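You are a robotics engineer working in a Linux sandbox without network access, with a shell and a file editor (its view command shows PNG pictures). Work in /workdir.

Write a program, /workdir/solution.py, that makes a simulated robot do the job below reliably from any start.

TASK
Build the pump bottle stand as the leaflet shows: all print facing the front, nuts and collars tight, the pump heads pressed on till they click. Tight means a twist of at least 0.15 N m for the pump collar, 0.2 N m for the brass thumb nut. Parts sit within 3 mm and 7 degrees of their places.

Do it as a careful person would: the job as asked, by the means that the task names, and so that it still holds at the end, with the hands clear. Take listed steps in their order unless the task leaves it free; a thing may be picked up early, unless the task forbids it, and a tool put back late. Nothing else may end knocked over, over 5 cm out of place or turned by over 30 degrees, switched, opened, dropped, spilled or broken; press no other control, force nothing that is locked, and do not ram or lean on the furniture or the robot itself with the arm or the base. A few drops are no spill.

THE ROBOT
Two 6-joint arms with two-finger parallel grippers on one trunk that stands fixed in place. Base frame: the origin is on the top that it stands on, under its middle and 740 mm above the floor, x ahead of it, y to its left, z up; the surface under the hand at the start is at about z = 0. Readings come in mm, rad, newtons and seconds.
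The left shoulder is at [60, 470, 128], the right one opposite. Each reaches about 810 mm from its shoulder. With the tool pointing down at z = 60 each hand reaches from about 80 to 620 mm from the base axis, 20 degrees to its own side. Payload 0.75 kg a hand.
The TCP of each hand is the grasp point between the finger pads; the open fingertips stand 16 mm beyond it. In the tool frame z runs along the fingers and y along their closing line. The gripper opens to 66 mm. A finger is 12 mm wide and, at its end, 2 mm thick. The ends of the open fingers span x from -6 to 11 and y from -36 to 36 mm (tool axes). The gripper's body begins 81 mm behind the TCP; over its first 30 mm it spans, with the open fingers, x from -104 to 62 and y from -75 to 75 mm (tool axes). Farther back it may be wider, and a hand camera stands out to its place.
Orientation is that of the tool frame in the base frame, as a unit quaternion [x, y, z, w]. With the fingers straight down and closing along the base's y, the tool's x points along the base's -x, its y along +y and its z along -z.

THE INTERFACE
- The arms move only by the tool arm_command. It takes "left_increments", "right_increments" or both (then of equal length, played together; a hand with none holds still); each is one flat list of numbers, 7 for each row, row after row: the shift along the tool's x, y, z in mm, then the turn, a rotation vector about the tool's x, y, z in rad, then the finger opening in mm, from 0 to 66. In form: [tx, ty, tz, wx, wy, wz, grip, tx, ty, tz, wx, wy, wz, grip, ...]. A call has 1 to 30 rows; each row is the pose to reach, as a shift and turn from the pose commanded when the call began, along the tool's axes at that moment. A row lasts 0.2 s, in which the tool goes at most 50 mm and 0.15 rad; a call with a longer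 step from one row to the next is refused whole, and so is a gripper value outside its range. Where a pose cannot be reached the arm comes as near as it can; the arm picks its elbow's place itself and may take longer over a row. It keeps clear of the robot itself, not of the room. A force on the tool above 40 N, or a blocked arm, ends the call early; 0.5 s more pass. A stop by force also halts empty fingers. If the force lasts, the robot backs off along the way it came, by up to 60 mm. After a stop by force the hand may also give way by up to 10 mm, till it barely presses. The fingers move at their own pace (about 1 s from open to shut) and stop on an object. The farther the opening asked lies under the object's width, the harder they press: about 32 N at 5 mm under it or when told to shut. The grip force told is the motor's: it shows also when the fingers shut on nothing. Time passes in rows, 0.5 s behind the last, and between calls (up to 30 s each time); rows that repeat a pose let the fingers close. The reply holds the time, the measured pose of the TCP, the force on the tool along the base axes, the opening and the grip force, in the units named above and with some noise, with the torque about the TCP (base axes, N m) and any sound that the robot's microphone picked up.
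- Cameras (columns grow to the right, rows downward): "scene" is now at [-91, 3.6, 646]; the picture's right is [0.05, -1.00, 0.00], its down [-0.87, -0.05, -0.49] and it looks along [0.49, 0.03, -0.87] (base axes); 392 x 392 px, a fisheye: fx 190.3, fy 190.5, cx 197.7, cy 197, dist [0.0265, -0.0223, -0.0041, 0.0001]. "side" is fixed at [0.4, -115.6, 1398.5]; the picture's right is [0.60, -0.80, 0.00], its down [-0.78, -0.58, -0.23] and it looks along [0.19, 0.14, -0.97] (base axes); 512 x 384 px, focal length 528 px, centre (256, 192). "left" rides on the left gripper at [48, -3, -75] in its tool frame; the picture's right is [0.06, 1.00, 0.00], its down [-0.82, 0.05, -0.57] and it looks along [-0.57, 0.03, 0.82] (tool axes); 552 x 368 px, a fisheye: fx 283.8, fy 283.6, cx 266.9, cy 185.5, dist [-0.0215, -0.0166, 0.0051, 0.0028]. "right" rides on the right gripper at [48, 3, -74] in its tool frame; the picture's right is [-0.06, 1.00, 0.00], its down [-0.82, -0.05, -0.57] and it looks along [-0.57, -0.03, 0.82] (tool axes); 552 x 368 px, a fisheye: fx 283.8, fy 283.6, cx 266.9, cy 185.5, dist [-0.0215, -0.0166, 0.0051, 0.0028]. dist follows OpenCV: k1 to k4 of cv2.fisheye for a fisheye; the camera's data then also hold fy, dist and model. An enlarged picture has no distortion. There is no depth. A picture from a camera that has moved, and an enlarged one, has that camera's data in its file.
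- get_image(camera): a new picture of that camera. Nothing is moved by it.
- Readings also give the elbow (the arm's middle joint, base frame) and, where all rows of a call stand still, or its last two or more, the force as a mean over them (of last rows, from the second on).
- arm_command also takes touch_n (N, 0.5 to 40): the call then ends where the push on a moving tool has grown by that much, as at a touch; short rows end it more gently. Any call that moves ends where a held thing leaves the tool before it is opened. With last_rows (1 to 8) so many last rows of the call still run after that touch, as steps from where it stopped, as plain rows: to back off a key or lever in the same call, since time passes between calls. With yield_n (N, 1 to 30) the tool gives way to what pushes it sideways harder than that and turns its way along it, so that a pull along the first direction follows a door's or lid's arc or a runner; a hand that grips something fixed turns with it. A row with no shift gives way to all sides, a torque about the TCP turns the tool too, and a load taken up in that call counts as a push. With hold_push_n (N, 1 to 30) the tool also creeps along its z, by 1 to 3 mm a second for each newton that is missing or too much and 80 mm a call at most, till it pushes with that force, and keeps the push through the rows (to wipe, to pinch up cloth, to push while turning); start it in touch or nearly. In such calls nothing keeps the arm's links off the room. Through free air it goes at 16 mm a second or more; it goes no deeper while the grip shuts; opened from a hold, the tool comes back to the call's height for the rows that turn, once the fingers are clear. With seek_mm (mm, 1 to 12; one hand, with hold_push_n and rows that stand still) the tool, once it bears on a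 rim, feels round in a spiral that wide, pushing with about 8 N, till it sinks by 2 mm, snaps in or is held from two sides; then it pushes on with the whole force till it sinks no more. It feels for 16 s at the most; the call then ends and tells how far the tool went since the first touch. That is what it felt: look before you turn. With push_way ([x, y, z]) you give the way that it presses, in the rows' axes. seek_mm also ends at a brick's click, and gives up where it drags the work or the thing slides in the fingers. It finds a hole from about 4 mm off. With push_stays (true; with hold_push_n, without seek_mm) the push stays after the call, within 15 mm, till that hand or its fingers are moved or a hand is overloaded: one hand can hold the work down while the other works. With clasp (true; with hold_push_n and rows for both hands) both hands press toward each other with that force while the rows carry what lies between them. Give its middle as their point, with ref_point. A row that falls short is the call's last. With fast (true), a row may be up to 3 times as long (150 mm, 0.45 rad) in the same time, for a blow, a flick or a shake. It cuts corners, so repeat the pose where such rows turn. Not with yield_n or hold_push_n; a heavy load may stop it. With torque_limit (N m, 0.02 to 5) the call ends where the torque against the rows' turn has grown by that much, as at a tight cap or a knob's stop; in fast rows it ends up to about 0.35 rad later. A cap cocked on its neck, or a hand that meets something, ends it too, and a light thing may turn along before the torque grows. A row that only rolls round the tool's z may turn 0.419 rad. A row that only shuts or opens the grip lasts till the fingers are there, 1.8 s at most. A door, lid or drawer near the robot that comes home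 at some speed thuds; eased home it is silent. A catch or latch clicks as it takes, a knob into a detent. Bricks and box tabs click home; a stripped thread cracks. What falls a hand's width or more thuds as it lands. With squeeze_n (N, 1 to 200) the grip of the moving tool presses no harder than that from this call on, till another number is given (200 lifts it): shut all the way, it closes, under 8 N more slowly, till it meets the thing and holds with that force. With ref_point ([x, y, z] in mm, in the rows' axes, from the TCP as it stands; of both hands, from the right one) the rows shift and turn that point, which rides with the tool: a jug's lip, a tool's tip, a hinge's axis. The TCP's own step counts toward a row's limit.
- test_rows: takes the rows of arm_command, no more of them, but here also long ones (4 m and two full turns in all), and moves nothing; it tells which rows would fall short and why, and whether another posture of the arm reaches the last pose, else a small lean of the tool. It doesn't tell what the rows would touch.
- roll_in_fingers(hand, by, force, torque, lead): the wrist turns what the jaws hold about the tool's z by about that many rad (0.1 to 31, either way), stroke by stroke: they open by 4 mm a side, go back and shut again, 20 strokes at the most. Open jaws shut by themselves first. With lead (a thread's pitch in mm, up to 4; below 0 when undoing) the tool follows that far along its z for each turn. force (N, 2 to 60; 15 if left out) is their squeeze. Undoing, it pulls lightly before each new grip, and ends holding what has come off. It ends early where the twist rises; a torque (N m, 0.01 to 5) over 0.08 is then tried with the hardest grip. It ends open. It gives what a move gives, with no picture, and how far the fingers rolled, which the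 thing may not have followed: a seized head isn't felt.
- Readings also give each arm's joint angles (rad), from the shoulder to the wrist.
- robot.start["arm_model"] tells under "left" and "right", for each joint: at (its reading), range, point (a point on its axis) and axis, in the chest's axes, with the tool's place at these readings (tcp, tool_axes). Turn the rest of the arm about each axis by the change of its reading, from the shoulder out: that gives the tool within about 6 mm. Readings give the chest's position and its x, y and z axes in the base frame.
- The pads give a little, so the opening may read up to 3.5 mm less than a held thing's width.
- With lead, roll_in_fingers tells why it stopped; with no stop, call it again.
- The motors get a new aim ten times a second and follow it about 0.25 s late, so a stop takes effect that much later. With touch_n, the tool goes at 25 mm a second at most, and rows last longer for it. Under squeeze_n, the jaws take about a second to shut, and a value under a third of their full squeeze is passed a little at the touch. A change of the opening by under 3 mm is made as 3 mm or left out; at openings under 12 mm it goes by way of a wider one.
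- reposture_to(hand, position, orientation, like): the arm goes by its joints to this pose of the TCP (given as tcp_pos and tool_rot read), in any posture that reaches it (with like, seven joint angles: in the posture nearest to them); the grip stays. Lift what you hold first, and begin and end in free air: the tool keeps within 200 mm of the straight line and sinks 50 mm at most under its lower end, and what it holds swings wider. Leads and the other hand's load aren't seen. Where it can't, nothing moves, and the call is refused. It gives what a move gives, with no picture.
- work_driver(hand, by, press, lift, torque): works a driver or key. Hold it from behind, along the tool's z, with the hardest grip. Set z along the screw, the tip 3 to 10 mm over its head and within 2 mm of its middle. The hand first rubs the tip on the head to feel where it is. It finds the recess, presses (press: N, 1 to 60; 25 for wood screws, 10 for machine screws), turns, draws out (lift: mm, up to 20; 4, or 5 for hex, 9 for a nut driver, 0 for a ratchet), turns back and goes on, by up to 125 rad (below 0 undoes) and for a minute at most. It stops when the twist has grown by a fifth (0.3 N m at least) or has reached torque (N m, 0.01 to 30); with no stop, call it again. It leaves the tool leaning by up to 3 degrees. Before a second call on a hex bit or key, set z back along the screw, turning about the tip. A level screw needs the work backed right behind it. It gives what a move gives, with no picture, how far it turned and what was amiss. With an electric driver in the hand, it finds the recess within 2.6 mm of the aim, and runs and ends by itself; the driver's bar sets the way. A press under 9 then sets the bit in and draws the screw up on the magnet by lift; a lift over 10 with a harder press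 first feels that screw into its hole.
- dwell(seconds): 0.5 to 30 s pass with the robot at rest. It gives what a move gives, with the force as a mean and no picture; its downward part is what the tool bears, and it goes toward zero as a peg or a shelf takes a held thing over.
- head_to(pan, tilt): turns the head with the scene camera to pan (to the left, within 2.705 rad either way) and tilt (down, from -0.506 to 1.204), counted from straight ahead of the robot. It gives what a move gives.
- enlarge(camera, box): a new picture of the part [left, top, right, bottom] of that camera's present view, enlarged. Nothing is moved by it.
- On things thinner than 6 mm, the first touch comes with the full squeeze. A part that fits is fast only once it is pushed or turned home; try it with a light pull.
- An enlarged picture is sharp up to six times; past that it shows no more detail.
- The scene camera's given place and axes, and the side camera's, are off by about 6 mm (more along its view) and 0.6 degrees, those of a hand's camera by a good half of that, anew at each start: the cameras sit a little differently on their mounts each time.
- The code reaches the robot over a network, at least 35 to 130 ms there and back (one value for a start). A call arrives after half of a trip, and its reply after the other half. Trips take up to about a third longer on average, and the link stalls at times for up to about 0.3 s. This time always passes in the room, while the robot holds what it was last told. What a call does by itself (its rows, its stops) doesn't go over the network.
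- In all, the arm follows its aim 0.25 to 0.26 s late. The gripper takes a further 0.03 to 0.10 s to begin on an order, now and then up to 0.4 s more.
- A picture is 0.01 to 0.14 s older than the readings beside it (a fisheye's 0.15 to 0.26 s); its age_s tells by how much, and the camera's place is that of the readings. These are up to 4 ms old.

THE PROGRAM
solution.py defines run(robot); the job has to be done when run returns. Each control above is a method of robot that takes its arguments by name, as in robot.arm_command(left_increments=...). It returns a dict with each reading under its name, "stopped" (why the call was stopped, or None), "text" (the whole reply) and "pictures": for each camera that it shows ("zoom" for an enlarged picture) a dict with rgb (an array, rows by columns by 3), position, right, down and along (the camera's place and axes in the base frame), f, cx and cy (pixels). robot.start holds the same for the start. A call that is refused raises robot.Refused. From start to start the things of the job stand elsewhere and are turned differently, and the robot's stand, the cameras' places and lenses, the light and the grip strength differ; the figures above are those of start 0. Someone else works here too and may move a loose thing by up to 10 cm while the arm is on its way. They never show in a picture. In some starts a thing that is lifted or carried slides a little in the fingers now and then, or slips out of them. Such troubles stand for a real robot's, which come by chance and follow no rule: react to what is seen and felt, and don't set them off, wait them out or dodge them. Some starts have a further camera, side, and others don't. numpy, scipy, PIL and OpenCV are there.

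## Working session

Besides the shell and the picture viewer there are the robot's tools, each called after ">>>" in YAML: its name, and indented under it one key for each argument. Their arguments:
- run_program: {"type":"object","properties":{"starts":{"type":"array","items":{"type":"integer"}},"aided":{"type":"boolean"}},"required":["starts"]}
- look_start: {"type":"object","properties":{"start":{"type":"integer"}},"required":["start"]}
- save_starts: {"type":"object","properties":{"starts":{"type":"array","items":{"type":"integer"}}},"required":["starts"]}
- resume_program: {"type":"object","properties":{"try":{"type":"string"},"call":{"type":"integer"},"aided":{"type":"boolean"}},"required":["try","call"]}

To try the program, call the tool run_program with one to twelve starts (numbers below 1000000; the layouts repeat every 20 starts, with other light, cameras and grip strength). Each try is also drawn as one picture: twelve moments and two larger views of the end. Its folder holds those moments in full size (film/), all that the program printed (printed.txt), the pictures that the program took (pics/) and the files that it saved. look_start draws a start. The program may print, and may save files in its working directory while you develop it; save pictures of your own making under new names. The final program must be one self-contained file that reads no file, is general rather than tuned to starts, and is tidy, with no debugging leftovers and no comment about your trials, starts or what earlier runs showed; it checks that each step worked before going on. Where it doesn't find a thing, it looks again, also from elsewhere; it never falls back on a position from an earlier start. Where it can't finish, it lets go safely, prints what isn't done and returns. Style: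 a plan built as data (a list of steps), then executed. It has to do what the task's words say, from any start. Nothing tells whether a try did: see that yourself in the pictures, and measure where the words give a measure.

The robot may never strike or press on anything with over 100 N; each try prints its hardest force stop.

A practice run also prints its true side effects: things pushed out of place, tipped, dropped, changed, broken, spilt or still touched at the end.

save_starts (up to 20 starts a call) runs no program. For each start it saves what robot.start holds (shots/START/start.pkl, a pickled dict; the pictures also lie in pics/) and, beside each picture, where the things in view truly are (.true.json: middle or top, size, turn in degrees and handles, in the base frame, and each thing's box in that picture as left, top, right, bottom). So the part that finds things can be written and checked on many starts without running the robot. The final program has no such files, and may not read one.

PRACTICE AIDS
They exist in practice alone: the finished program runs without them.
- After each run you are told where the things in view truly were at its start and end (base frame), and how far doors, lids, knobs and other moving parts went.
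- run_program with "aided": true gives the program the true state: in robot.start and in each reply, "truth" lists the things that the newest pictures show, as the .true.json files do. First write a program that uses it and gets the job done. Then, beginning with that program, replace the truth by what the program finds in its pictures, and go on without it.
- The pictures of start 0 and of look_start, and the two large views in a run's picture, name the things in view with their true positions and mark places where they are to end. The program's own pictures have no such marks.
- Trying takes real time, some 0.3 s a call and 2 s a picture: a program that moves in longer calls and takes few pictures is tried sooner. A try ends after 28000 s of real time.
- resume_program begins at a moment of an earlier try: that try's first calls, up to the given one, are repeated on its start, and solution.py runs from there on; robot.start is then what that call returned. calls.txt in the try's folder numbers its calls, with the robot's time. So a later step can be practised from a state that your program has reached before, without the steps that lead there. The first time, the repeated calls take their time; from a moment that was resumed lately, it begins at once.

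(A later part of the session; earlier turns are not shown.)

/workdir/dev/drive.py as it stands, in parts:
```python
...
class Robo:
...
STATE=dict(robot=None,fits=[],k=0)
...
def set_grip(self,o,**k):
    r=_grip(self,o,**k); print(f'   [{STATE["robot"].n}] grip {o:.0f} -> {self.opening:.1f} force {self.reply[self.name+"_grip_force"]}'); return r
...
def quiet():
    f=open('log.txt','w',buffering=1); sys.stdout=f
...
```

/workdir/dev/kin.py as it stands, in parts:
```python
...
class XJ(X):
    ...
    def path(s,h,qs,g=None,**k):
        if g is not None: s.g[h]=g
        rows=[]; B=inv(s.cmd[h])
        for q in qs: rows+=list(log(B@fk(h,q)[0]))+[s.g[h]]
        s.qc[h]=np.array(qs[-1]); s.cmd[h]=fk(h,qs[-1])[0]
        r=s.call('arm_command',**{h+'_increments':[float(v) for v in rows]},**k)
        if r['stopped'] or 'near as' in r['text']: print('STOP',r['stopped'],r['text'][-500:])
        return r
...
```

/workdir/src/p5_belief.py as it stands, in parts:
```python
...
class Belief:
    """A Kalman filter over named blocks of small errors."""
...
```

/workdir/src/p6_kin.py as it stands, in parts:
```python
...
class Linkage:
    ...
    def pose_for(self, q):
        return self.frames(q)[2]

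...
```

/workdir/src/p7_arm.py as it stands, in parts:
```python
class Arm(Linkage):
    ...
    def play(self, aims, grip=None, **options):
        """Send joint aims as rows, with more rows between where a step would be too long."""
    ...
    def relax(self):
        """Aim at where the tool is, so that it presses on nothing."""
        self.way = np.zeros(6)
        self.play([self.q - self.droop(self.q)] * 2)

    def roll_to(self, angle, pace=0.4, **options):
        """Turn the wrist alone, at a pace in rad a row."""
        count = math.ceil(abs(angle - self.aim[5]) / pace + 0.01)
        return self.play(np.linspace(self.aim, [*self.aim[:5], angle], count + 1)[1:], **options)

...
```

```bash
cd /workdir; cat src/p5*.py src/p6*.py src/p8*.py; cat dev/lib.py dev/ov.py dev/sub.py
```

```text
# ---------------------------------------------------------------- what is known

class Belief:
    """A Kalman filter over named blocks of small errors."""

    def __init__(self):
        self.blocks = {}
        self.mean = np.zeros(0)
        self.cov = np.zeros((0, 0))

    def reset(self, key, spread):
        """Forget all about a block and give it these standard deviations."""
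        if key not in self.blocks:
            self.blocks[key] = np.arange(len(self.mean), len(self.mean) + len(spread))
            self.mean = np.r_[self.mean, np.zeros(len(spread))]
            self.cov = block_diag(self.cov, np.eye(len(spread)))
        self.fade(key, 0.0, spread)

    def fade(self, key, kept, noise):
        """Keep a share of what is known about a block, and add noise."""
        i = self.blocks[key]
        self.mean[i] *= kept
        self.cov[i] *= kept
        self.cov[:, i] *= kept
        self.cov[i, i] += np.square(noise)

    def __getitem__(self, key):
        return self.mean[self.blocks[key]]

    def slopes(self, predict, keys):
        """The predicted pose, and how it twists with each error in these blocks."""
        T = predict()
        slopes = np.zeros((6, len(self.mean)))
        for i in np.concatenate([self.blocks[key] for key in keys]):
            self.mean[i] += 1e-4
            change = predict() @ inv(T)
            self.mean[i] -= 1e-4
            spin = (change - change.T)[[2, 0, 1], [1, 2, 0]] / 2
            slopes[:, i] = np.r_[change[:3, 3], spin] / 1e-4
        return T, slopes

    def fit(self, predict, keys, pull, start, blurs):
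        """Pull the predicted pose onto the edges of a picture; nothing is kept yet.

        Gives the new mean and covariance, the share of matched edge points, and the surprise
        (the size of the change in standard deviations).
        """
        prior, T = self.mean.copy(), start
        for blur in blurs:
            forces = pull(T, blur)
            base, slopes = self.slopes(predict, keys)
            gain = self.cov @ slopes.T
            stiffness = np.linalg.inv(slopes @ gain)
            for _ in range(5):
                info, force, share = forces(T)
                change = untwist(T @ inv(base)) + slopes @ (self.mean - prior)
                step = np.linalg.solve(info + stiffness, force - stiffness @ change)
                T, change = twist(step) @ T, change + step
            self.mean = prior + gain @ stiffness @ change
        mean, self.mean = self.mean, prior
        learnt = stiffness - stiffness @ np.linalg.solve(info + stiffness, stiffness)
        cov = self.cov - gain @ learnt @ gain.T
        return Fit(mean, (cov + cov.T) / 2, share, math.sqrt(change @ stiffness @ change), T)


Fit = namedtuple('Fit', 'mean cov share surprise seen')


# ---------------------------------------------------------------- the arms

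UPPER_ARM, FOREARM, HAND = np.array([59.55, 300.0]), 300.0, 199.7
MOUNTS = {'left': [48.3, -2.8, -74.95, -0.4900, -0.4614, 1.4595],
          'right': [48.35, 2.85, -75.57, -0.4688, -0.4980, 1.5740]}


class Linkage:
    """The kinematics of one arm, as read and as it truly is."""

    OFFSET = np.array([0.022, 0.015, 0.015, 0.045, 0.04, 0.04])
    WANDER = np.array([0.001, 0.0015, 0.0015, 0.002, 0.002, 0.002])
    WANDER_WAY = 0.8
    BEND = np.array([0.0, -0.018, 0.0])

    def __init__(self, name, belief):
        self.name, self.belief = name, belief
        self.side = 1 if name == 'left' else -1
        self.shoulder = np.array([60.0, 470.0 * self.side, 128.0])
        self.mount = twist(np.array(MOUNTS[name]))
        self.keys = [(name, what) for what in ('offset', 'wander', 'bend', 'mount')]
        spreads = self.OFFSET, self.WANDER, [0.009] * 3, [3, 3, 4.5] + [0.006] * 3
        for key, spread in zip(self.keys, spreads):
            belief.reset(key, spread)
        self.calibrated_at = np.zeros(6)

    def frames(self, q):
        """Elbow, wrist and tool at the joint angles q."""
        elbow = (flat(*self.shoulder, q[0]) @ turn(q[1] * Y)
                 @ flat(UPPER_ARM[0], 0, UPPER_ARM[1]) @ turn(q[2] * Y))
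        wrist = elbow @ flat(0, 0, FOREARM, q[3]) @ turn(q[4] * Y)
        return elbow, wrist, wrist @ flat(0, 0, HAND, q[5])

    def pose_for(self, q):
        return self.frames(q)[2]

    def joints_for(self, T):
        """The elbow-up joint angles for a pose of the tool."""
        to_wrist = apply(T, -HAND * Z) - self.shoulder
        span, upper = norm(to_wrist), norm(UPPER_ARM)
        if not 100 < span < upper + FOREARM:
            raise Trouble('the pose is out of reach')
        heading = math.atan2(to_wrist[1], to_wrist[0])
        slope = math.atan2(norm(to_wrist[:2]), to_wrist[2])
        lift = slope - math.acos((upper ** 2 + span ** 2 - FOREARM ** 2) / (2 * upper * span))
        lift -= math.atan2(*UPPER_ARM)
        fore = slope + math.acos((FOREARM ** 2 + span ** 2 - upper ** 2) / (2 * FOREARM * span))
        R = inv(flat(yaw=heading) @ turn(fore * Y)) @ T
        return np.array([heading, lift, fore - lift, math.atan2(R[1, 2], R[0, 2]), tilt_of(R),
                         math.atan2(R[2, 1], -R[2, 0])])

    def errors(self, q):
        """True joint angles minus read ones: offsets, a wandering part, bending by weight."""
        offset, wander, bend = (self.belief[key] for key in self.keys[:3])
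        upper, fore, hand = np.sin(np.cumsum(q[[1, 2, 4]]) + [0.2, 0, 0])
        load = [0.5 * upper + 0.4 * fore + 0.1 * hand, 0.4 * fore + 0.1 * hand, 0.3 * hand]
        errors = offset + wander
        errors[[1, 2, 4]] += (bend + self.BEND) * load
        return errors

    def true_pose(self, q):
        return self.pose_for(q + self.errors(q))

    def true_mount(self):
        return self.mount @ twist(self.belief[self.keys[3]])

    def joints_to_reach(self, T):
        """The readings at which the tool truly is at T."""
        true = self.joints_for(T)
        return true - self.errors(true - self.errors(true))

    def age_calibration(self, q):
        """Let the wandering errors fade by the way that the joints have gone."""
        kept = math.exp(-(norm(q - self.calibrated_at) + 0.01) / self.WANDER_WAY)
        self.belief.fade(self.keys[1], kept, self.WANDER * math.sqrt(1 - kept ** 2))
        self.calibrated_at = q


# ---------------------------------------------------------------- finding things

class Thing:
    """A thing whose pose is tracked: in the room, in a hand or on the stand."""

    def __init__(self, name, kind, belief, colour=None):
        self.name, self.kind, self.belief, self.colour = name, kind, belief, colour
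        self.parent, self.base, self.pivot = None, None, None
        self.printed = None

    def put(self, T, doubt, parent=None, pivot=None):
        """Start anew from a pose in the parent's frame.

        The doubt gives the standard deviations of a shift (mm) and a turn (degrees) along and
        about the axes of the pivot, which is the thing's own frame unless another is given.
        """
        self.parent, self.pivot = parent, T if pivot is None else pivot
        self.base = inv(self.pivot) @ T
        self.belief.reset(self, np.zeros(6))
        self.loosen(doubt)

    def loosen(self, doubt):
        """Allow that it has moved by about so much."""
        spin = DEG if self.kind.period else 0.0
        self.belief.fade(self, 1.0, np.multiply(doubt, [1, 1, 1, DEG, DEG, spin]))

    @property
    def local(self):
        return self.pivot @ twist(self.belief[self]) @ self.base

    @property
    def T(self):
        if isinstance(self.parent, Arm):
            return self.parent.tool @ self.local
        return self.parent.T @ self.local if self.parent else self.local

    @property
    def points(self):
        return apply(self.T, self.kind.shape.edges[:, :3])


def stages(size):
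    """Multiples of a standard deviation to try, where one of them makes so many search steps."""
    count = min(10, int(1.25 * size))
    return np.arange(-count, count + 1) * 2.5 / max(count, 1)


class Eyes:
    """Takes pictures and draws from them what they tell about things and arms."""

    def __init__(self, robot, belief, things):
        self.robot, self.belief, self.things = robot, belief, things
        self.lenses = {name: View(picture) for name, picture in robot.start['pictures'].items()}
        belief.reset('scene', [7, 7, 9] + [0.014] * 3)
        belief.reset('glance', np.zeros(6))

    def turn_head(self, pan, tilt):
        self.robot.head_to(pan=pan, tilt=tilt)
        self.lenses['scene'] = self.picture('scene')

    def picture(self, camera, points=None, arm=None):
        """A picture, enlarged to hold these points (camera frame) where that helps."""
        lens = self.lenses[camera]
        if points is not None:
            pixels = np.clip(lens.project(points), 0, lens.size)
            low, high = pixels.min(0), pixels.max(0)
            size = max((high - low).max() + 8, lens.size[0] / (4 if arm else 6))
            if size < 0.8 * lens.size[1]:
                corner = np.clip((low + high - size) / 2, 0, lens.size - size)
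                box = [int(v) for v in np.r_[corner, np.floor(corner) + size]]
                reply = self.robot.enlarge(camera=camera, box=box)
                return View(reply['pictures']['zoom'], arm)
        return View(self.robot.get_image(camera=camera)['pictures'][camera], arm)

    def overview(self, middle, half):
        """The scene camera's picture of the room around a point."""
        points = np.array(middle) + half * circle(4)
        to_camera = inv(self.camera(self.lenses['scene']))
        return self.picture('scene', apply(to_camera, points))

    def camera(self, view):
        if view.arm:
            return view.arm.true_pose(view.joints) @ view.arm.true_mount()
        return view.T @ twist(self.belief['scene'])

    def screens(self, view, thing):
        """The fingers and the other known things, as the view has them."""
        to_camera = inv(self.camera(view))
        found = [(other.kind.shape, to_camera @ other.T) for other in self.things
                 if other is not thing and other.base is not None]
        if view.arm:
            found.append((finger_solids(view.opening), inv(view.arm.true_mount())))
        return found

    def gauge_fingers(self, arm):
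        """Learn from the finger ends where the camera sits on the hand."""
        shape = finger_edges(arm.opening)
        view = self.picture(arm.name, apply(inv(arm.mount), shape.edges[:, :3]), arm)
        fit = self.match(view, shape, lambda: inv(arm.true_mount()), arm.keys[3:], ())
        return self.accept(fit, 0.88)

    def shoot(self, arm, points, margin=5.0):
        """A hand's picture of these points in the room."""
        arm.age_calibration(arm.q)
        points = apply(inv(arm.tool @ arm.true_mount()), points)
        around = margin * np.vstack([np.eye(3), -np.eye(3)])[:, None]
        return self.picture(arm.name, (points + around).reshape(-1, 3), arm)

    def look(self, arm, thing, *doubts, margin=8.0):
        """Measure a thing in a new picture of a hand; gives the view if it matched."""
        view = self.shoot(arm, thing.points, margin)
        return view if self.measure(view, thing, *doubts) else None

    def measure(self, view, thing, *doubts):
        """Match a thing near where it is believed to be, and keep the result if it is good.

        The doubts are ways in which it may have moved, the likeliest first.
        """
        best, cov = None, self.belief.cov
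        for doubt in doubts or [np.zeros(6)]:
            self.belief.cov = cov.copy()
            thing.loosen(doubt)
            fit = self.try_fit(view, thing)
            if fit and fit.surprise < 6 and (best is None or fit.share > best.share + 0.06):
                best = fit
            if best and best.share > 0.88:
                break
        self.belief.cov = cov
        return self.accept(best, 0.55)

    def try_fit(self, view, thing, start=None):
        arm = view.arm
        if arm and thing.parent is arm:
            keys, predict = [arm.keys[3], thing], lambda: inv(arm.true_mount()) @ thing.local
        else:
            keys = (arm.keys if arm else ['scene']) + [thing]
            keys += [thing.parent] * isinstance(thing.parent, Thing)
            predict = lambda: inv(self.camera(view)) @ thing.T
        return self.match(view, thing.kind.shape, predict, keys, self.screens(view, thing), start)

    def accept(self, fit, share):
        good = fit is not None and fit.share >= share
        if good:
            self.belief.mean, self.belief.cov = fit.mean, fit.cov
        return good

    def match(self, view, shape, nominal, keys, screens, start=None):
        belief = self.belief
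        belief.reset('glance', [0.08 if view.arm else 0.8] * 3 + [0.001] * 3)

        def predict():
            return nominal() @ twist(belief['glance'])

        keys = keys + ['glance']
        seen, slopes = belief.slopes(predict, keys)
        points = view.samples(shape, seen, screens)[0]
        if len(points) < 15:
            return None
        points = apply(seen, points)
        scale = view.focal[0] / np.median(points[:, 2] if view.fisheye is None else norm(points))
        fine = max(0.8, 0.14 * scale)
        step = 0.0
        if start is None:
            cov = slopes @ belief.cov @ slopes.T
            start, step = self.rough(view, shape, seen, cov, points, scale, screens)
        blurs = [*np.geomspace(max(2.5 * fine, 1.5 * step), fine, 4), fine]
        return belief.fit(predict, keys, lambda T, blur: view.pull(shape, T, blur, screens),
                          start, blurs)

    @staticmethod
    def rough(view, shape, seen, cov, points, scale, screens):
        """The best pose on a grid over the uncertain shifts and the least known turn, and its step (px)."""
        middle = points.mean(0)
        at_middle = np.hstack([np.eye(3), np.cross(np.eye(3), middle).T])
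        shift_cov = at_middle @ cov @ at_middle.T
        to_pixels = (view.project(middle + 0.01 * np.eye(3)) - view.project(middle)).T / 0.01
        pixel_cov = to_pixels @ shift_cov @ to_pixels.T
        reach = 3.5 * math.sqrt(np.linalg.eigvalsh(pixel_cov)[-1])
        spins, axes = np.linalg.eigh(cov[3:, 3:])
        spread, lever, ray = math.sqrt(spins[-1]), scale * norm(points - middle).max(), unit(middle)
        depth = (ray @ np.linalg.solve(shift_cov, ray)) ** -0.5
        swing, zoom = lever * spread, lever * depth / norm(middle)
        if max(reach, 2.5 * swing, 2.5 * zoom) < 4:
            return seen, 0.0
        step = max(1.5, reach / 25)
        line = np.arange(-int(reach / step), int(reach / step) + 1) * step
        offsets = grid(line, line)
        weighted = offsets @ np.linalg.inv(pixel_cov)
        distance = (weighted * offsets).sum(1)
        shifts = (weighted @ to_pixels @ shift_cov)[distance < 13]
        best, best_score = seen, -1.0
        for spin, dive in grid(*(stages(size / step) for size in (swing, zoom))):
            turned = (flat(*middle + dive * depth * ray) @ turn(spin * spread * axes[:, -1])
                      @ flat(*-middle) @ seen)
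            scores = view.sweep(shape, turned, shifts, math.ceil(step), screens)
            scores -= 0.004 * (distance[distance < 13] + spin ** 2 + dive ** 2)
            if scores.max() > best_score:
                best, best_score = flat(*shifts[scores.argmax()]) @ turned, scores.max()
        return best, step

    def candidates(self, view, thing, rest):
        """Scored poses on the table at which the thing, resting in the pose rest, may be seen."""
        kind, to_camera = thing.kind, inv(self.camera(view))
        places = grid(np.arange(70, 530, 3), np.arange(-600, 600, 3), [0])
        middles = apply(to_camera, places + apply(rest, kind.core.mean(0)))
        places = places[view.inside(view.project(middles)) & (middles[:, 2] > 0)]
        period = kind.period if tilt_of(rest) < 0.1 else 2 * math.pi
        size = norm(apply(rest, kind.shape.edges[:, :3])[:, :2]).max()
        found = []
        for yaw in np.linspace(0, period, max(1, round(period * size / 6)), endpoint=False):
            T = flat(yaw=yaw) @ rest
            near = places
            for part in np.array_split(apply(T, kind.core), 2):
                share = view.shows(thing.colour, apply(to_camera, near[:, None] + part)).mean(1)
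                near = near[share > 0.55]
            cells = np.floor(near / 120) @ [1, 100, 0]
            for cell in np.unique(cells):
                spots = near[cells == cell]
                middle = spots.mean(0)
                scores = view.sweep(kind.shape, to_camera @ flat(*middle) @ T,
                                    (spots - middle) @ to_camera[:3, :3].T, 2)
                for i in np.argsort(-scores)[:12]:
                    found.append((scores[i], view, flat(*spots[i]) @ T))
        return found

    def find(self, views, thing, rests, doubt):
        """Search the views for a thing where they show no other known thing."""
        thing.base, core = None, thing.kind.core
        found = [c for view in views for rest in rests for c in self.candidates(view, thing, rest)]
        tried, best = [], None
        for score, view, T in sorted(found, key=lambda c: -c[0]):
            points = apply(T, core)
            if any(norm(points - other).max() < 20 for other in tried):
                continue
            if self.covered(view, thing, points, 3.0).mean() > 0.4:
                continue
            tried.append(points)
            thing.put(T, doubt)
            fit = self.try_fit(view, thing)
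            if fit and fit.surprise < 6:
                colour = view.shows(thing.colour, apply(fit.seen, core)).mean()
                worth = fit.share + 0.3 * colour + 0.5 * score
                if colour > 0.5 and (best is None or worth > best[0]):
                    best = worth, view, T, fit.seen
            if len(tried) == 5:
                break
        if best:
            _, view, T, seen = best
            thing.put(T, doubt)
            thing.loosen(level(60, 20))
            if self.accept(self.try_fit(view, thing, seen), 0.55):
                return view
        thing.base = None
        return None

    def covered(self, view, thing, points, margin):
        """Which points in the room the view has inside or behind something else."""
        points = apply(inv(self.camera(view)), points)
        hidden = ~view.inside(view.project(points))
        for shape, T in self.screens(view, thing):
            hidden |= shape.hides(inv(T)[:3, 3], apply(inv(T), points), margin)
        return hidden

    def read_print(self, view, thing):
        """Note which sides of a thing show lettering in the view, and which are blank."""
        camera = self.camera(view)
        for side in range(len(thing.printed)):
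            T = thing.T @ flat(yaw=side * thing.kind.period)
            points = apply(T, thing.kind.lettering)
            hidden = self.covered(view, thing, points[:, ::8].reshape(-1, 3), 1.0)
            seen = ~hidden.reshape(len(points), -1).any(1)
            if seen.mean() > 0.6 and unit(camera[:3, 3] - points.mean((0, 1))) @ T[:3, 1] < -0.12:
                grain = np.percentile(view.grain(apply(inv(camera), points[seen])), 85)
                print('   print', thing.name, side, round(float(grain), 3), round(yaw_of(T) / DEG))
                thing.printed[side] += np.clip(grain / 0.025 - 1, -1, 1) * (1 if view.arm else 0.4)
"""dev: load the source sections into one namespace"""
import glob,os,pickle,sys,time
for _f in sorted(glob.glob('/workdir/src/p*.py')):
    exec(compile(open(_f).read(),_f,'exec'),globals())
np.set_printoptions(precision=2,suppress=True,linewidth=200)
def load(run):
    L=pickle.load(open(f'/workdir/runs/{run}/log.pkl','rb')); out=[]; last=None; tr={}
    for idx,(n,k,r) in enumerate(L):
        if 'left_tcp_pos' in r: last=r
        for t in r.get('truth',[]): tr=dict(tr,**{t['name']:t})
        if n in('get_image','enlarge') and r.get('pictures'): out.append(dict(idx=idx,hand=k['camera'],tag=k.get('tag'),pic=list(r['pictures'].values())[0],r=last,truth=tr,zoom=n=='enlarge'))
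    return out
def draw(view,shape,seen,screens=(),sc=1,im=None,gam=.75,col=None):
    if im is None: im=cv2.resize((255*(view.rgb[:,:,::-1]/255.)**gam).astype(np.uint8),None,fx=sc,fy=sc,interpolation=cv2.INTER_CUBIC)
    pts,uv,m,tone=view.samples(shape,seen,screens)
    if not len(uv): return im
    off,st=view.crossings(uv,m,3,tone); w=(st*np.exp(-.5*(off/.8)**2)).sum(1)
    for p,k in zip(uv,w): cv2.circle(im,tuple(np.round(((p+.5)*sc-.5)*16).astype(int)),16,col or((0,255,0) if k>.2 else (0,0,255)),-1,cv2.LINE_AA,4)
    return im
def tile(ims,cols,w,out='/workdir/pics/t.png'):
    ims=[cv2.resize(i,(w,round(w*i.shape[0]/i.shape[1])),interpolation=cv2.INTER_AREA) for i in ims]; h=max(i.shape[0] for i in ims)
    ims=[np.pad(i,((0,h-i.shape[0]),(0,0),(0,0))) for i in ims]; ims+=[0*ims[0]]*(-len(ims)%cols)
    cv2.imwrite(out,np.vstack([np.hstack(ims[i:i+cols]) for i in range(0,len(ims),cols)]))
def readT(r,h): return pose(Rotation.from_quat(r[h+'_tool_rot']).as_matrix(),r[h+'_tcp_pos'])
def bundle(make,d,free,items,blurs=(3,2,1.2,.8),verbose=True,sig=3.):
    """items: dicts with view, seen, prior(6 sd, object frame), arg, screens; fits the dims in free"""
    d=dict(d); d0=dict(d)
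    for it in items: it.setdefault('seen0',it['seen'])
    for b in blurs:
      for rep in range(2):
        k=len(free); H=np.diag([(sig if abs(d0[n])>1 else .3)**-2 for n in free]+[0.]*6*len(items)); g=np.zeros(len(H)); g[:k]=-np.diag(H)[:k]*[d[n]-d0[n] for n in free]; sh=[]
        for i,it in enumerate(items):
            v,T=it['view'],it['seen']; S=make(d,it.get('arg')); pts,uv,m,tone=v.samples(S,T,it.get('screens',()))
            sl=slice(k+6*i,k+6*i+6); L=np.diag(np.array(it['prior'],float)**-2); H[sl,sl]+=L; g[sl]-=L@untwist(inv(it['seen0'])@T)
            if len(uv)<8: sh.append(0); continue
            bb=b*it.get('scale',1); off,st=v.crossings(uv,m,round(2+1.6*bb),tone); vote=st*np.exp(-.5*(off/bb)**2); tot=vote.sum(1)+1e-9; w=tot/(tot+.25); sh.append((w>.45).mean()); gap=(vote*off).sum(1)/tot; w=w/bb**2
            J=np.zeros((len(uv),len(H)))
            for j in range(6): J[:,k+6*i+j]=((v.project(apply(T@twist(np.eye(6)[j]*1e-4),pts))-uv)*m).sum(1)/1e-4
            eye=inv(T)[:3,3]
            for j,n in enumerate(free):
                p2=make(dict(d,**{n:d[n]+1e-4}),it.get('arg')).outline(eye)[0]; D=norm(pts[:,None]-p2[None]); near=D.argmin(1); ok=D.min(1)<.02
                J[:,j]=ok*((v.project(apply(T,p2[near]))-uv)*m).sum(1)/1e-4
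            H+=J.T@(J*w[:,None]); g+=J.T@(w*gap)
        x=np.linalg.solve(H,g)
        for j,n in enumerate(free): d[n]+=x[j]
        for i,it in enumerate(items): it['seen']=it['seen']@twist(x[k+6*i:k+6*i+6])
    if verbose: sd=np.sqrt(np.diag(np.linalg.inv(H))); print(' '.join(f'{n}={d[n]:.2f}±{sd[j]:.2f}' for j,n in enumerate(free)),'| share',np.round(sh,2))
    return d
import sys; sys.path.insert(0,'/workdir/dev')
from lib import *
run=glob.glob(f'/workdir/runs/{sys.argv[1]}*')[0]; cols=int(sys.argv[2]); w=int(sys.argv[3]); ims=[]
for a in sys.argv[4:]:
    lo,hi=(map(int,a.split('-')) if '-' in a else (int(a),int(a)))
    for f in sorted(glob.glob(run+'/ov/*')):
        n=int(os.path.basename(f)[:4])
        if lo<=n<=hi:
            im=cv2.imread(f); h,ww=im.shape[:2]; s=max(h,ww); im=np.pad(im,((0,s-h),(0,s-ww),(0,0))); cv2.putText(im,str(n),(5,30),0,1,(0,255,255),2); ims.append(im)
tile(ims,cols,w); print(len(ims))
def sub(f,a,b):
    f={'1':'src/p1_geometry.py','2':'src/p2_shape.py','3':'src/p3_parts.py','4':'src/p4_view.py','5':'src/p5_belief.py','6':'src/p6_kin.py','7':'src/p7_arm.py','8':'src/p8_world.py','9':'src/p9_job.py'}.get(str(f),f)
    s=open('/workdir/'+f).read(); assert s.count(a)==1,(f,a,s.count(a)); open('/workdir/'+f,'w').write(s.replace(a,b))
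```

```bash
cd /workdir; ls runs | tail -5; cat runs/032*/log.txt | cut -c1-260; ls runs/032*/ runs/032*/film
```

```text
028_start108
029_start108
030_start108
031_start108
032_start108
== 8 left thumb nut call 261 t=0
   [266] see left thumb nut: ok 0.98 s3.5 d=[ 6.5 -1.5 -0.9] [-0.1  0.1 -0.2]
   [268] see left thumb nut: ok 0.97 s0.8 d=[-0.4  0.1 -0.2] [-0.   0.1 -0. ]
   [268] settle True 1 calls miss [1.4 1.5 2.8] -> [-0.5  0.7  2.5] 0.2deg strain 1.6
   [270] settle True 4 calls miss [-2.8 -0.8 -0. ] -> [ 1.2 -0.1  0.9] 0.3deg strain 2.4
   [275] grip 0 -> 23.6 force 25.7
   [277] see left thumb nut (held): ok 0.96 s0.4 d=[-0.1  0.2  0.3] [-0.1 -0.1  0. ]
   [280] see left thumb nut (held): ok 0.94 s0.3 d=[0.  0.  0.1] [-0.  -0.1 -0. ]
   [281] see stand: ok 0.92 s2.2 d=[0.3 2.  0.4] [ 0.2 -0.2  0. ]
   [281] see locking bar: ok 0.96 s1.6 d=[-0.3  0.4  0.2] [0.8 0.  0.2]
   [283] see left thumb nut (held): ok 0.91 s0.3 d=[-0.  -0.  -0.1] [-0.  0. -0.]
   [284] see stand: ok 1.00 s0.8 d=[-0.5 -0.1 -0.2] [-0.  0.  0.]
   [284] see locking bar: ok 0.85 s1.7 d=[0.2 0.1 0.2] [0.3 0.1 0.2]
   [284] settle True 1 calls miss [ 2.  -1.5  1.7] -> [ 0.3 -0.4  1.4] 0.3deg strain 2.4
   wriggled 4 [-0.23 -1.16  4.77] [-0.7 -0.9  5.5]
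   started [-0.45  0.68  4.35]
   [290] grip 37 -> 37.2 force 0.0
   [297] grip 0 -> 24.3 force 12.5
   [298] arm_command stopped=None: right joints allow a turn about the tool's z of: [0.175, -5.76]
   rolled [ 0.19  0.58 22.47] [-0.52  1.39 23.88] 24.3 2.739933557968379 -0.0009428833616433607
   [299] grip 37 -> 37.2 force 0.0
   [303] grip 0 -> 23.9 force 10.1
   [304] arm_command stopped=None: right joints allow a turn about the tool's z of: [0.175, -5.76]
   rolled [-0.03 -0.04 20.21] [-0.22  0.53 19.58] 23.9 2.7372454554383774 0.06056613711344701
   [305] grip 37 -> 36.9 force 0.2
   [307] grip 0 -> 24.3 force 10.0
   [308] arm_command stopped=None: right joints allow a turn about the tool's z of: [0.175, -5.76]
   rolled [-0.09  0.16 19.69] [-0.35  0.6  19.08] 23.9 2.745355376268948 0.04043226128455152
   [309] grip 37 -> 37.2 force 0.0
   [312] grip 0 -> 23.9 force 9.3
   [313] arm_command stopped=None: right joints allow a turn about the tool's z of: [0.175, -5.76]
   rolled [ 0.15  0.67 19.58] [-0.55  0.85 19.39] 23.6 2.7392751545525003 0.0201072011639374
   [314] grip 37 -> 36.9 force 0.0
   [316] grip 0 -> 24.3 force 12.2
   [317] arm_command stopped=None: right joints allow a turn about the tool's z of: [0.175, -5.76]
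   rolled [-0.12  0.25 20.29] [-0.61  0.72 19.78] 24.3 2.7405417486288695 0.03028236823473681
   [318] grip 37 -> 37.2 force 0.2
   [320] grip 0 -> 23.9 force 12.3
   [321] arm_command stopped=None: right joints allow a turn about the tool's z of: [0.175, -5.76]
   rolled [-0.08 -0.16 20.9 ] [-0.58  0.63 20.58] 23.9 2.7407218613160236 0.0603125352666121
   [322] grip 37 -> 36.9 force 0.1
   [324] grip 0 -> 23.9 force 10.1
   [325] arm_command stopped=stopped in row 13 (right hand): the torque grew by the amount asked; the commanded pose is now the measured one: right joints allow a turn about the tool's z of: [3.665, -2.443] | stopped in row 13 (right hand): the torque grew by 
   rolled [-0.11 -0.38 21.3 ] [-2.5   3.04 20.9 ] 23.9 -0.5876324736473583 -0.1303315809359529
CK 325
   [327] grip 37 -> 36.5 force 0.1
   [333] grip 0 -> 23.9 force 26.1
   tighten [-0.54  0.52 21.54] -1.004 0.034 0.21
   tighten [-0.32  0.48 21.47] -0.976 0.036 0.21
   tighten [-0.28  0.38 21.57] -0.947 0.037 0.2
   tighten [-0.25  0.61 21.66] -0.91 0.03 0.15
   tighten [-0.07  0.66 21.57] -0.878 0.028 0.15
   tighten [-0.17  0.95 21.76] -0.848 0.028 0.13
   tighten [-0.11  1.07 21.7 ] -0.815 0.025 0.09
   tighten [ 0.08  2.31 21.87] -0.789 0.029 0.06
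   tighten [ 0.12  2.21 21.98] -0.758 0.028 0.18
   tighten [ 0.12  1.89 21.88] -0.732 0.032 0.17
   tighten [ 0.49  2.98 22.16] -0.706 0.036 0.24
   tighten [ 0.49  2.66 22.07] -0.676 0.036 0.28
   tighten [ 0.43  2.54 22.05] -0.647 0.037 0.3
   tighten [ 0.37  2.4  22.07] -0.62 0.04 0.37
   tighten [ 0.25  2.15 21.97] -0.592 0.042 0.37
   tighten [ 0.25  2.15 22.09] -0.569 0.049 0.36
   tighten [ 0.97  2.83 23.45] -0.53 0.04 0.3
   tighten [ 0.25  2.14 22.3 ] -0.502 0.042 0.32
   tighten [ 0.19  2.02 22.29] -0.478 0.048 0.33
   tighten [ 0.12  2.2  22.5 ] -0.438 0.038 0.31
   tighten [ 0.05  2.4  22.48] -0.41 0.04 0.29
   tighten [-0.01  2.27 22.59] -0.374 0.034 0.24
   tighten [-0.13  2.01 22.6 ] -0.346 0.036 0.25
   tighten [-0.49  2.42 22.7 ] -0.313 0.033 0.21
   tighten [-0.58  2.39 22.69] -0.29 0.04 0.21
   tighten [-0.8   2.12 22.77] -0.254 0.034 0.18
   tighten [-0.9   2.07 22.79] -0.222 0.032 0.13
   tighten [-0.9   2.08 23.09] -0.193 0.033 0.12
   tighten [-0.97  2.58 23.29] -0.157 0.027 0.09
   tighten [-1.16  2.52 23.38] -0.131 0.031 0.2
   [365] grip 37 -> 36.5 force 0.1
   [366] grip 48 -> 48.6 force 0.2
   [368] see left thumb nut: FAIL 0.25 s3.8 d=[-1.6  3.6  1. ] [-1.5 -0.4 -0.1]
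   seated False [0. 0. 0.] 0.0 0.0
== end call 368 t=731
runs/032_start108/:
calls.txt
ck
film
film.png
log.txt
ov
pics
printed.txt
solution.py

runs/032_start108/film:
00_555s.png
01_584s.png
02_584s.png
03_617s.png
04_617s.png
05_651s.png
06_651s.png
07_686s.png
08_686s.png
09_723s.png
10_723s.png
11_731s.png
```

```bash
cd /workdir; tail -5 runs/032*/calls.txt | cut -c1-200; cat > solution.py <<'E'
import sys; sys.path.insert(0,'/workdir/dev')
from drive import *
def run(robot):
    quiet(); R=STATE['robot']=Robo(robot,325); a=Arm('right',Belief(),R); a.grip=0
    p0=a.pose_for(a.q)[:3,3]
    def show(t):
        T=a.pose_for(a.q); tq=np.array(a.reply['right_wrist_torque'])
        print(t,'q5 %.3f lag %.3f'%(a.q[5],a.aim[5]-a.q[5]),'tw %.2f'%(-T[:3,2]@tq),tq,'F',a.force,'d',T[:3,3]-p0,'grip',a.opening,a.reply['right_grip_force'])
    show('start')
    a.relax(); a.set_grip(37); a.roll_to(-2.5); show('back')
    a.set_grip(0,squeeze_n=200); a.play([a.aim]*4); show('shut')
    for lim in (0.1,0.15,0.2,0.25,0.3,0.35,0.45):
        ok=a.roll_to(a.aim[5]+0.6,0.03,torque_limit=lim); show(f'lim {lim} {ok}')
        a.aim=a.aim.copy(); a.aim[5]=a.q[5]; a.play([a.aim]*3); show('   eased')
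    a.relax(); a.set_grip(37); a.roll_to(1.0); a.set_grip(0); a.play([a.aim]*4); show('shut')
    for i in range(30):
        a.roll_to(a.aim[5]-(0.015 if i<6 else 0.05)); show('undo')
E
```

```text
364 727.1 s arm_command
365 728.2 s arm_command
366 729.4 s arm_command
367 731.2 s arm_command
368 731.3 s enlarge
```

>>> resume_program:
  try: "032_start108"
  call: 325

```text
start 108: the program ran to its end; ended at 770 s after 54 calls; force stops 0; side effects: none; picture: runs/033_start108/film.png
truly, at the start (base frame, mm): bottle stand middle [331.0, 15.0, 62.0], turned -143.0 degrees; shampoo bottle middle [388.0, 331.0, 65.0], turned 111.0 degrees; shampoo sign middle [231.0, 257.0, 17.0], turned -89.0 degrees; pump body middle [440.0, -200.0, 72.0], turned -90.0 degrees; conditioner bottle middle [417.0, 225.0, 65.0], turned -33.0 degrees; conditioner sign middle [230.0, 397.0, 17.0], turned -89.0 degrees; pump body middle [440.0, -270.0, 72.0], turned -90.0 degrees; body wash bottle middle [405.0, 413.0, 65.0], turned -89.0 degrees; body wash sign middle [231.0, 327.0, 17.0], turned -89.0 degrees; pump body middle [440.0, -340.0, 72.0], turned -90.0 degrees; locking bar middle [306.0, 328.0, 18.0], turned -89.0 degrees; pump collar middle [305.0, -200.0, 13.0], turned -90.0 degrees; pump head middle [364.0, -200.0, 17.0], turned -90.0 degrees; pump collar middle [305.0, -270.0, 13.0], turned -90.0 degrees; pump head middle [364.0, -270.0, 17.0], turned -90.0 degrees; pump collar middle [305.0, -340.0, 13.0], turned -90.0 degrees
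truly, at the end (base frame, mm): bottle stand middle [238.0, 9.0, 62.0], turned 162.0 degrees; shampoo bottle middle [297.0, -9.0, 69.0], turned 162.0 degrees; shampoo sign middle [309.0, 26.0, 21.0], turned 162.0 degrees; pump body middle [440.0, -200.0, 72.0], turned -90.0 degrees; conditioner bottle middle [238.0, 9.0, 69.0], turned 162.0 degrees; conditioner sign middle [250.0, 45.0, 21.0], turned 162.0 degrees; pump body middle [440.0, -270.0, 72.0], turned -90.0 degrees; body wash bottle middle [180.0, 28.0, 69.0], turned 162.0 degrees; body wash sign middle [191.0, 64.0, 21.0], turned 162.0 degrees; pump body middle [440.0, -340.0, 72.0], turned -90.0 degrees; locking bar middle [239.0, 9.0, 111.0], turned -17.0 degrees; pump collar middle [305.0, -200.0, 13.0], turned -90.0 degrees; pump head middle [364.0, -200.0, 17.0], turned -90.0 degrees; pump collar middle [305.0, -270.0, 13.0], turned -90.0 degrees; pump head middle [364.0, -270.0, 17.0], turned -90.0 degrees; pump collar middle [305.0, -340.0, 13.0], turned -90.0 degrees
```

```bash
cd /workdir; cat runs/033*/log.txt | cut -c1-230
```

```text
start q5 -0.178 lag 0.000 tw -0.10 [-0.32  0.12 -0.09] F [ 8.5 13.3  7.2] d [0. 0. 0.] grip 23.9 10.8
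   [327] grip 37 -> 36.9 force 0.1
back q5 -2.498 lag -0.002 tw 0.02 [ 0.3  -0.14  0.01] F [-3.6 -5.7 -7.1] d [ 0.  -0.6  1.7] grip 36.9 0.0
   [329] grip 0 -> 23.9 force 26.1
shut q5 -2.507 lag 0.007 tw -0.03 [-0.08 -0.11 -0.03] F [-0.5 -0.9 -1.8] d [ 0.1 -0.8  2. ] grip 23.9 26.1
   [331] arm_command stopped=stopped in row 3 (right hand): the torque grew by the amount asked; the commanded pose is now the measured one: right joints allow a turn about the tool's z of: [5.411, -0.524] | stopped in row 3 (righ
lim 0.1 False q5 -2.483 lag 0.000 tw -0.20 [ 0.39  0.   -0.21] F [-4.5 -7.  -0.4] d [ 0.1 -0.8  2.1] grip 23.9 26.6
   eased q5 -2.485 lag 0.002 tw -0.14 [ 0.43  0.01 -0.15] F [-4.5 -6.8  0.9] d [ 0.1 -0.8  2.1] grip 23.9 26.0
   [333] arm_command stopped=stopped in row 9 (right hand): the torque grew by the amount asked; the commanded pose is now the measured one: right joints allow a turn about the tool's z of: [5.236, -0.698] | stopped in row 9 (righ
lim 0.15 False q5 -2.284 lag 0.000 tw -0.17 [ 0.26  0.02 -0.18] F [-5.2 -8.4  0.6] d [ 0.2 -0.9  2.1] grip 23.6 26.2
   eased q5 -2.288 lag 0.004 tw -0.14 [ 0.47 -0.05 -0.15] F [-5.4 -7.2 -0.3] d [ 0.2 -0.9  2.1] grip 23.6 26.3
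   [335] arm_command stopped=stopped in row 4 (right hand): the torque grew by the amount asked; the commanded pose is now the measured one: right joints allow a turn about the tool's z of: [5.236, -0.698] | stopped in row 4 (righ
lim 0.2 False q5 -2.247 lag 0.000 tw -0.16 [ 0.1   0.07 -0.16] F [-4.5 -7.2 -0.1] d [ 0.2 -0.9  2.1] grip 23.6 26.2
   eased q5 -2.251 lag 0.004 tw -0.12 [ 0.27 -0.07 -0.13] F [-4.7 -6.   0. ] d [ 0.2 -0.9  2.1] grip 23.6 26.1
   [337] arm_command stopped=stopped in row 4 (right hand): the torque grew by the amount asked; the commanded pose is now the measured one: right joints allow a turn about the tool's z of: [5.236, -0.698] | stopped in row 4 (righ
lim 0.25 False q5 -2.201 lag 0.000 tw -0.11 [ 0.16  0.04 -0.11] F [-4.1 -5.3 -0.3] d [ 0.2 -0.9  2.1] grip 23.6 25.7
   eased q5 -2.204 lag 0.003 tw -0.08 [ 0.22  0.02 -0.08] F [-4.  -4.9  0. ] d [ 0.2 -0.9  2.1] grip 23.6 26.0
   [339] arm_command stopped=None: right joints allow a turn about the tool's z of: [4.538, -1.396]
lim 0.3 True q5 -1.627 lag 0.027 tw 0.20 [ 0.23 -0.06  0.2 ] F [ 1.5 -3.8 -0.3] d [ 5.5 -4.9  2.1] grip 22.0 25.8
   eased q5 -1.621 lag -0.006 tw 0.15 [-0.06  0.03  0.15] F [ 2.7 -2.1 -0.1] d [ 5.5 -5.   2.1] grip 22.0 26.0
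   [341] arm_command stopped=stopped in row 15 (right hand): the held thing left the tool; the commanded pose is now the measured one: right joints allow a turn about the tool's z of: [4.189, -1.745] | stopped in row 15 (right han
lim 0.35 False q5 -1.223 lag 0.000 tw -0.01 [ 0.19 -0.02 -0.01] F [-3.3 -6.1 -2. ] d [ 13.3 -10.3   2.1] grip 0.0 20.5
   eased q5 -1.223 lag 0.000 tw -0.02 [ 0.22 -0.07 -0.02] F [-3.5 -5.3 -1.8] d [ 13.4 -10.3   2.2] grip 0.0 20.8
   [343] arm_command stopped=None: right joints allow a turn about the tool's z of: [3.665, -2.443]
lim 0.45 True q5 -0.634 lag 0.011 tw 0.03 [ 0.22 -0.25  0.04] F [-5.  -8.7 -3.6] d [ 14.7 -12.1   1.8] grip 0.0 21.1
   eased q5 -0.635 lag 0.000 tw 0.02 [ 0.21 -0.3   0.03] F [ -7.8 -11.8  -5.6] d [ 14.5 -12.    2. ] grip 0.0 20.5
   [346] grip 37 -> 36.9 force 0.2
   [348] grip 0 -> 0.0 force 18.4
shut q5 1.000 lag -0.000 tw -0.00 [-0.2   0.27  0.  ] F [4.  7.4 2.4] d [ 13.4 -10.   12.9] grip 0.0 18.4
undo q5 0.992 lag -0.007 tw -0.03 [ 0.27 -0.25 -0.03] F [-5.5 -6.8 -3.9] d [ 13.7 -10.2  12.9] grip 0.0 18.8
undo q5 0.982 lag -0.012 tw -0.04 [-0.08 -0.03 -0.04] F [2.  3.5 0.3] d [ 14.  -10.5  13.2] grip 0.0 17.8
undo q5 0.962 lag -0.007 tw -0.02 [-0.13  0.03 -0.02] F [4.5 6.8 2.2] d [ 14.  -10.5  13.2] grip 0.0 18.9
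undo q5 0.953 lag -0.013 tw -0.03 [-0.15  0.01 -0.03] F [4.5 7.  1.8] d [ 14.1 -10.6  13.2] grip 0.0 18.3
undo q5 0.931 lag -0.006 tw -0.05 [-0.1   0.04 -0.05] F [5.  6.2 1.4] d [ 14.1 -10.6  13.2] grip 0.0 18.3
undo q5 0.923 lag -0.013 tw -0.02 [-0.14  0.04 -0.02] F [4.7 7.  1.8] d [ 14.1 -10.7  13.2] grip 0.0 18.0
undo q5 0.873 lag -0.013 tw 0.01 [ 0.36 -0.1   0.01] F [ -7.5 -11.   -6.2] d [ 15.1 -11.5  13.1] grip 0.0 18.2
undo q5 0.821 lag -0.011 tw -0.02 [ 0.03 -0.11 -0.02] F [-4.  -6.3 -3.2] d [ 14.9 -11.6  13.3] grip 0.0 18.3
undo q5 0.775 lag -0.015 tw -0.03 [ 0.2  -0.24 -0.03] F [ -9.6 -13.9  -7.9] d [ 15.  -11.5  13.6] grip 0.0 17.9
undo q5 0.723 lag -0.013 tw -0.02 [-0.15  0.03 -0.02] F [2.6 5.  0.9] d [ 15.  -11.4  14. ] grip 0.0 18.5
undo q5 0.674 lag -0.014 tw -0.03 [-0.12  0.02 -0.03] F [2.5 3.3 0.8] d [ 15.  -11.4  14. ] grip 0.0 18.8
undo q5 0.624 lag -0.014 tw -0.05 [-0.13  0.01 -0.05] F [2.6 4.3 1.8] d [ 14.9 -11.3  14. ] grip 0.0 18.6
undo q5 0.575 lag -0.015 tw -0.01 [-0.11 -0.03 -0.01] F [3.  3.8 1.9] d [ 14.9 -11.3  14. ] grip 0.0 18.3
undo q5 0.522 lag -0.012 tw -0.02 [-0.14  0.01 -0.02] F [2.8 4.6 0.3] d [ 14.9 -11.3  14.1] grip 0.0 18.8
undo q5 0.471 lag -0.011 tw -0.02 [-0.12  0.   -0.02] F [3.2 3.9 1.5] d [ 14.8 -11.3  14.1] grip 0.0 18.5
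undo q5 0.422 lag -0.012 tw -0.02 [ 0.03 -0.13 -0.02] F [-3.2 -3.4 -2.5] d [ 14.9 -11.3  14.2] grip 0.0 18.6
undo q5 0.374 lag -0.014 tw -0.03 [-0.21  0.03 -0.03] F [0.5 2.  1.2] d [ 14.9 -11.3  14.3] grip 0.0 18.9
undo q5 0.323 lag -0.013 tw -0.05 [-0.35  0.15 -0.05] F [ 6.7 10.3  3.8] d [ 15.  -11.2  14.2] grip 0.0 18.2
undo q5 0.273 lag -0.013 tw -0.02 [-0.37  0.15 -0.02] F [ 6.6 10.1  4.2] d [ 15.1 -11.1  14.2] grip 0.0 18.2
undo q5 0.228 lag -0.018 tw -0.06 [-0.33  0.11 -0.06] F [10.3 13.7  6. ] d [ 15.4 -10.7  13.8] grip 0.0 18.5
undo q5 0.173 lag -0.013 tw -0.05 [-0.27  0.13 -0.05] F [4.9 5.9 2.2] d [ 15.2 -11.5  13.6] grip 0.0 18.2
undo q5 0.123 lag -0.013 tw -0.04 [-0.35  0.14 -0.04] F [ 6.8 10.3  4.6] d [ 15.3 -11.2  13.5] grip 0.0 18.3
undo q5 0.073 lag -0.013 tw -0.01 [-0.19  0.03 -0.01] F [-0.2 -0.5 -0.9] d [ 15.3 -11.1  13.5] grip 0.0 18.3
undo q5 0.024 lag -0.014 tw 0.03 [ 0.33 -0.14  0.03] F [ -7.1 -10.5  -5.8] d [ 15.1 -11.7  13.6] grip 0.0 18.3
undo q5 -0.026 lag -0.014 tw -0.01 [-0.19  0.04 -0.01] F [-1.3 -1.  -0.4] d [ 15.1 -11.6  13.7] grip 0.0 18.2
undo q5 -0.077 lag -0.013 tw 0.01 [ 0.03 -0.14  0.01] F [-3.8 -6.  -3.8] d [ 15.1 -11.6  13.8] grip 0.0 17.7
undo q5 -0.129 lag -0.011 tw 0.01 [-0.06 -0.1   0.01] F [-7.1 -7.8 -4.5] d [ 15.1 -11.5  14. ] grip 0.0 18.4
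undo q5 -0.173 lag -0.017 tw -0.01 [-0.35  0.17 -0.01] F [6.1 9.4 4.2] d [ 15.2 -11.3  14. ] grip 0.0 18.8
undo q5 -0.225 lag -0.015 tw -0.03 [-0.24  0.09 -0.03] F [0.6 3.2 0.5] d [ 15.2 -11.3  14. ] grip 0.0 18.6
undo q5 -0.279 lag -0.011 tw -0.02 [-0.35  0.14 -0.02] F [ 6.9 10.3  3.2] d [ 15.3 -11.2  14. ] grip 0.0 18.9
```

```bash
cd /workdir; cat > solution.py <<'E'
import sys; sys.path.insert(0,'/workdir/dev')
from drive import *
def run(robot):
    quiet(); R=STATE['robot']=Robo(robot,325); a=Arm('right',Belief(),R); a.grip=0
    p0=a.pose_for(a.q)[:3,3]
    def show(t):
        T=a.pose_for(a.q); tq=np.array(a.reply['right_wrist_torque'])
        print(t,'q5 %.3f %.3f lag %.3f'%(a.q[5],a.reply['right_joint angles'][6],a.aim[5]-a.q[5]),'tw %.2f'%(-T[:3,2]@tq),'d',T[:3,:3].T@(T[:3,3]-p0),'grip',a.opening,a.reply['right_grip_force'])
    def step(d): a.aim=a.aim; a.play([a.aim+d*np.eye(6)[5]]*3)
    a.relax(); a.set_grip(37); a.roll_to(-2.5); show('back')
    for i in range(3): step(0.02); show('free')
    a.set_grip(0,squeeze_n=200); a.play([a.aim]*4); show('shut'); p0=a.pose_for(a.q)[:3,3]
    for i in range(24): step(0.008 if i<10 else 0.03); show('on')
    for i in range(22): step(-0.008 if i<14 else -0.03); show('off')
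    a.set_grip(37); a.play([a.aim]*2); show('open')
    r=R.roll_in_fingers(hand='right',by=2.0,torque=0.22,lead=1.0); print(r['text'])
E
```

```text
(no output)
```

>>> resume_program:
  try: "032_start108"
  call: 325

```text
start 108: the program ran to its end; ended at 829 s after 57 calls; force stops 0; side effects: none; picture: runs/034_start108/film.png
truly, at the start (base frame, mm): bottle stand middle [331.0, 15.0, 62.0], turned -143.0 degrees; shampoo bottle middle [388.0, 331.0, 65.0], turned 111.0 degrees; shampoo sign middle [231.0, 257.0, 17.0], turned -89.0 degrees; pump body middle [440.0, -200.0, 72.0], turned -90.0 degrees; conditioner bottle middle [417.0, 225.0, 65.0], turned -33.0 degrees; conditioner sign middle [230.0, 397.0, 17.0], turned -89.0 degrees; pump body middle [440.0, -270.0, 72.0], turned -90.0 degrees; body wash bottle middle [405.0, 413.0, 65.0], turned -89.0 degrees; body wash sign middle [231.0, 327.0, 17.0], turned -89.0 degrees; pump body middle [440.0, -340.0, 72.0], turned -90.0 degrees; locking bar middle [306.0, 328.0, 18.0], turned -89.0 degrees; pump collar middle [305.0, -200.0, 13.0], turned -90.0 degrees; pump head middle [364.0, -200.0, 17.0], turned -90.0 degrees; pump collar middle [305.0, -270.0, 13.0], turned -90.0 degrees; pump head middle [364.0, -270.0, 17.0], turned -90.0 degrees; pump collar middle [305.0, -340.0, 13.0], turned -90.0 degrees
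truly, at the end (base frame, mm): bottle stand middle [240.0, 7.0, 62.0], turned 162.0 degrees; shampoo bottle middle [298.0, -12.0, 69.0], turned 162.0 degrees; shampoo sign middle [311.0, 23.0, 21.0], turned 162.0 degrees; pump body middle [440.0, -200.0, 72.0], turned -90.0 degrees; conditioner bottle middle [240.0, 7.0, 69.0], turned 161.0 degrees; conditioner sign middle [252.0, 43.0, 21.0], turned 162.0 degrees; pump body middle [440.0, -270.0, 72.0], turned -90.0 degrees; body wash bottle middle [181.0, 26.0, 69.0], turned 162.0 degrees; body wash sign middle [193.0, 63.0, 21.0], turned 162.0 degrees; pump body middle [440.0, -340.0, 72.0], turned -90.0 degrees; locking bar middle [240.0, 8.0, 111.0], turned -18.0 degrees; pump collar middle [305.0, -200.0, 13.0], turned -90.0 degrees; pump head middle [364.0, -200.0, 17.0], turned -90.0 degrees; pump collar middle [305.0, -270.0, 13.0], turned -90.0 degrees; pump head middle [364.0, -270.0, 17.0], turned -90.0 degrees; pump collar middle [305.0, -340.0, 13.0], turned -90.0 degrees
```

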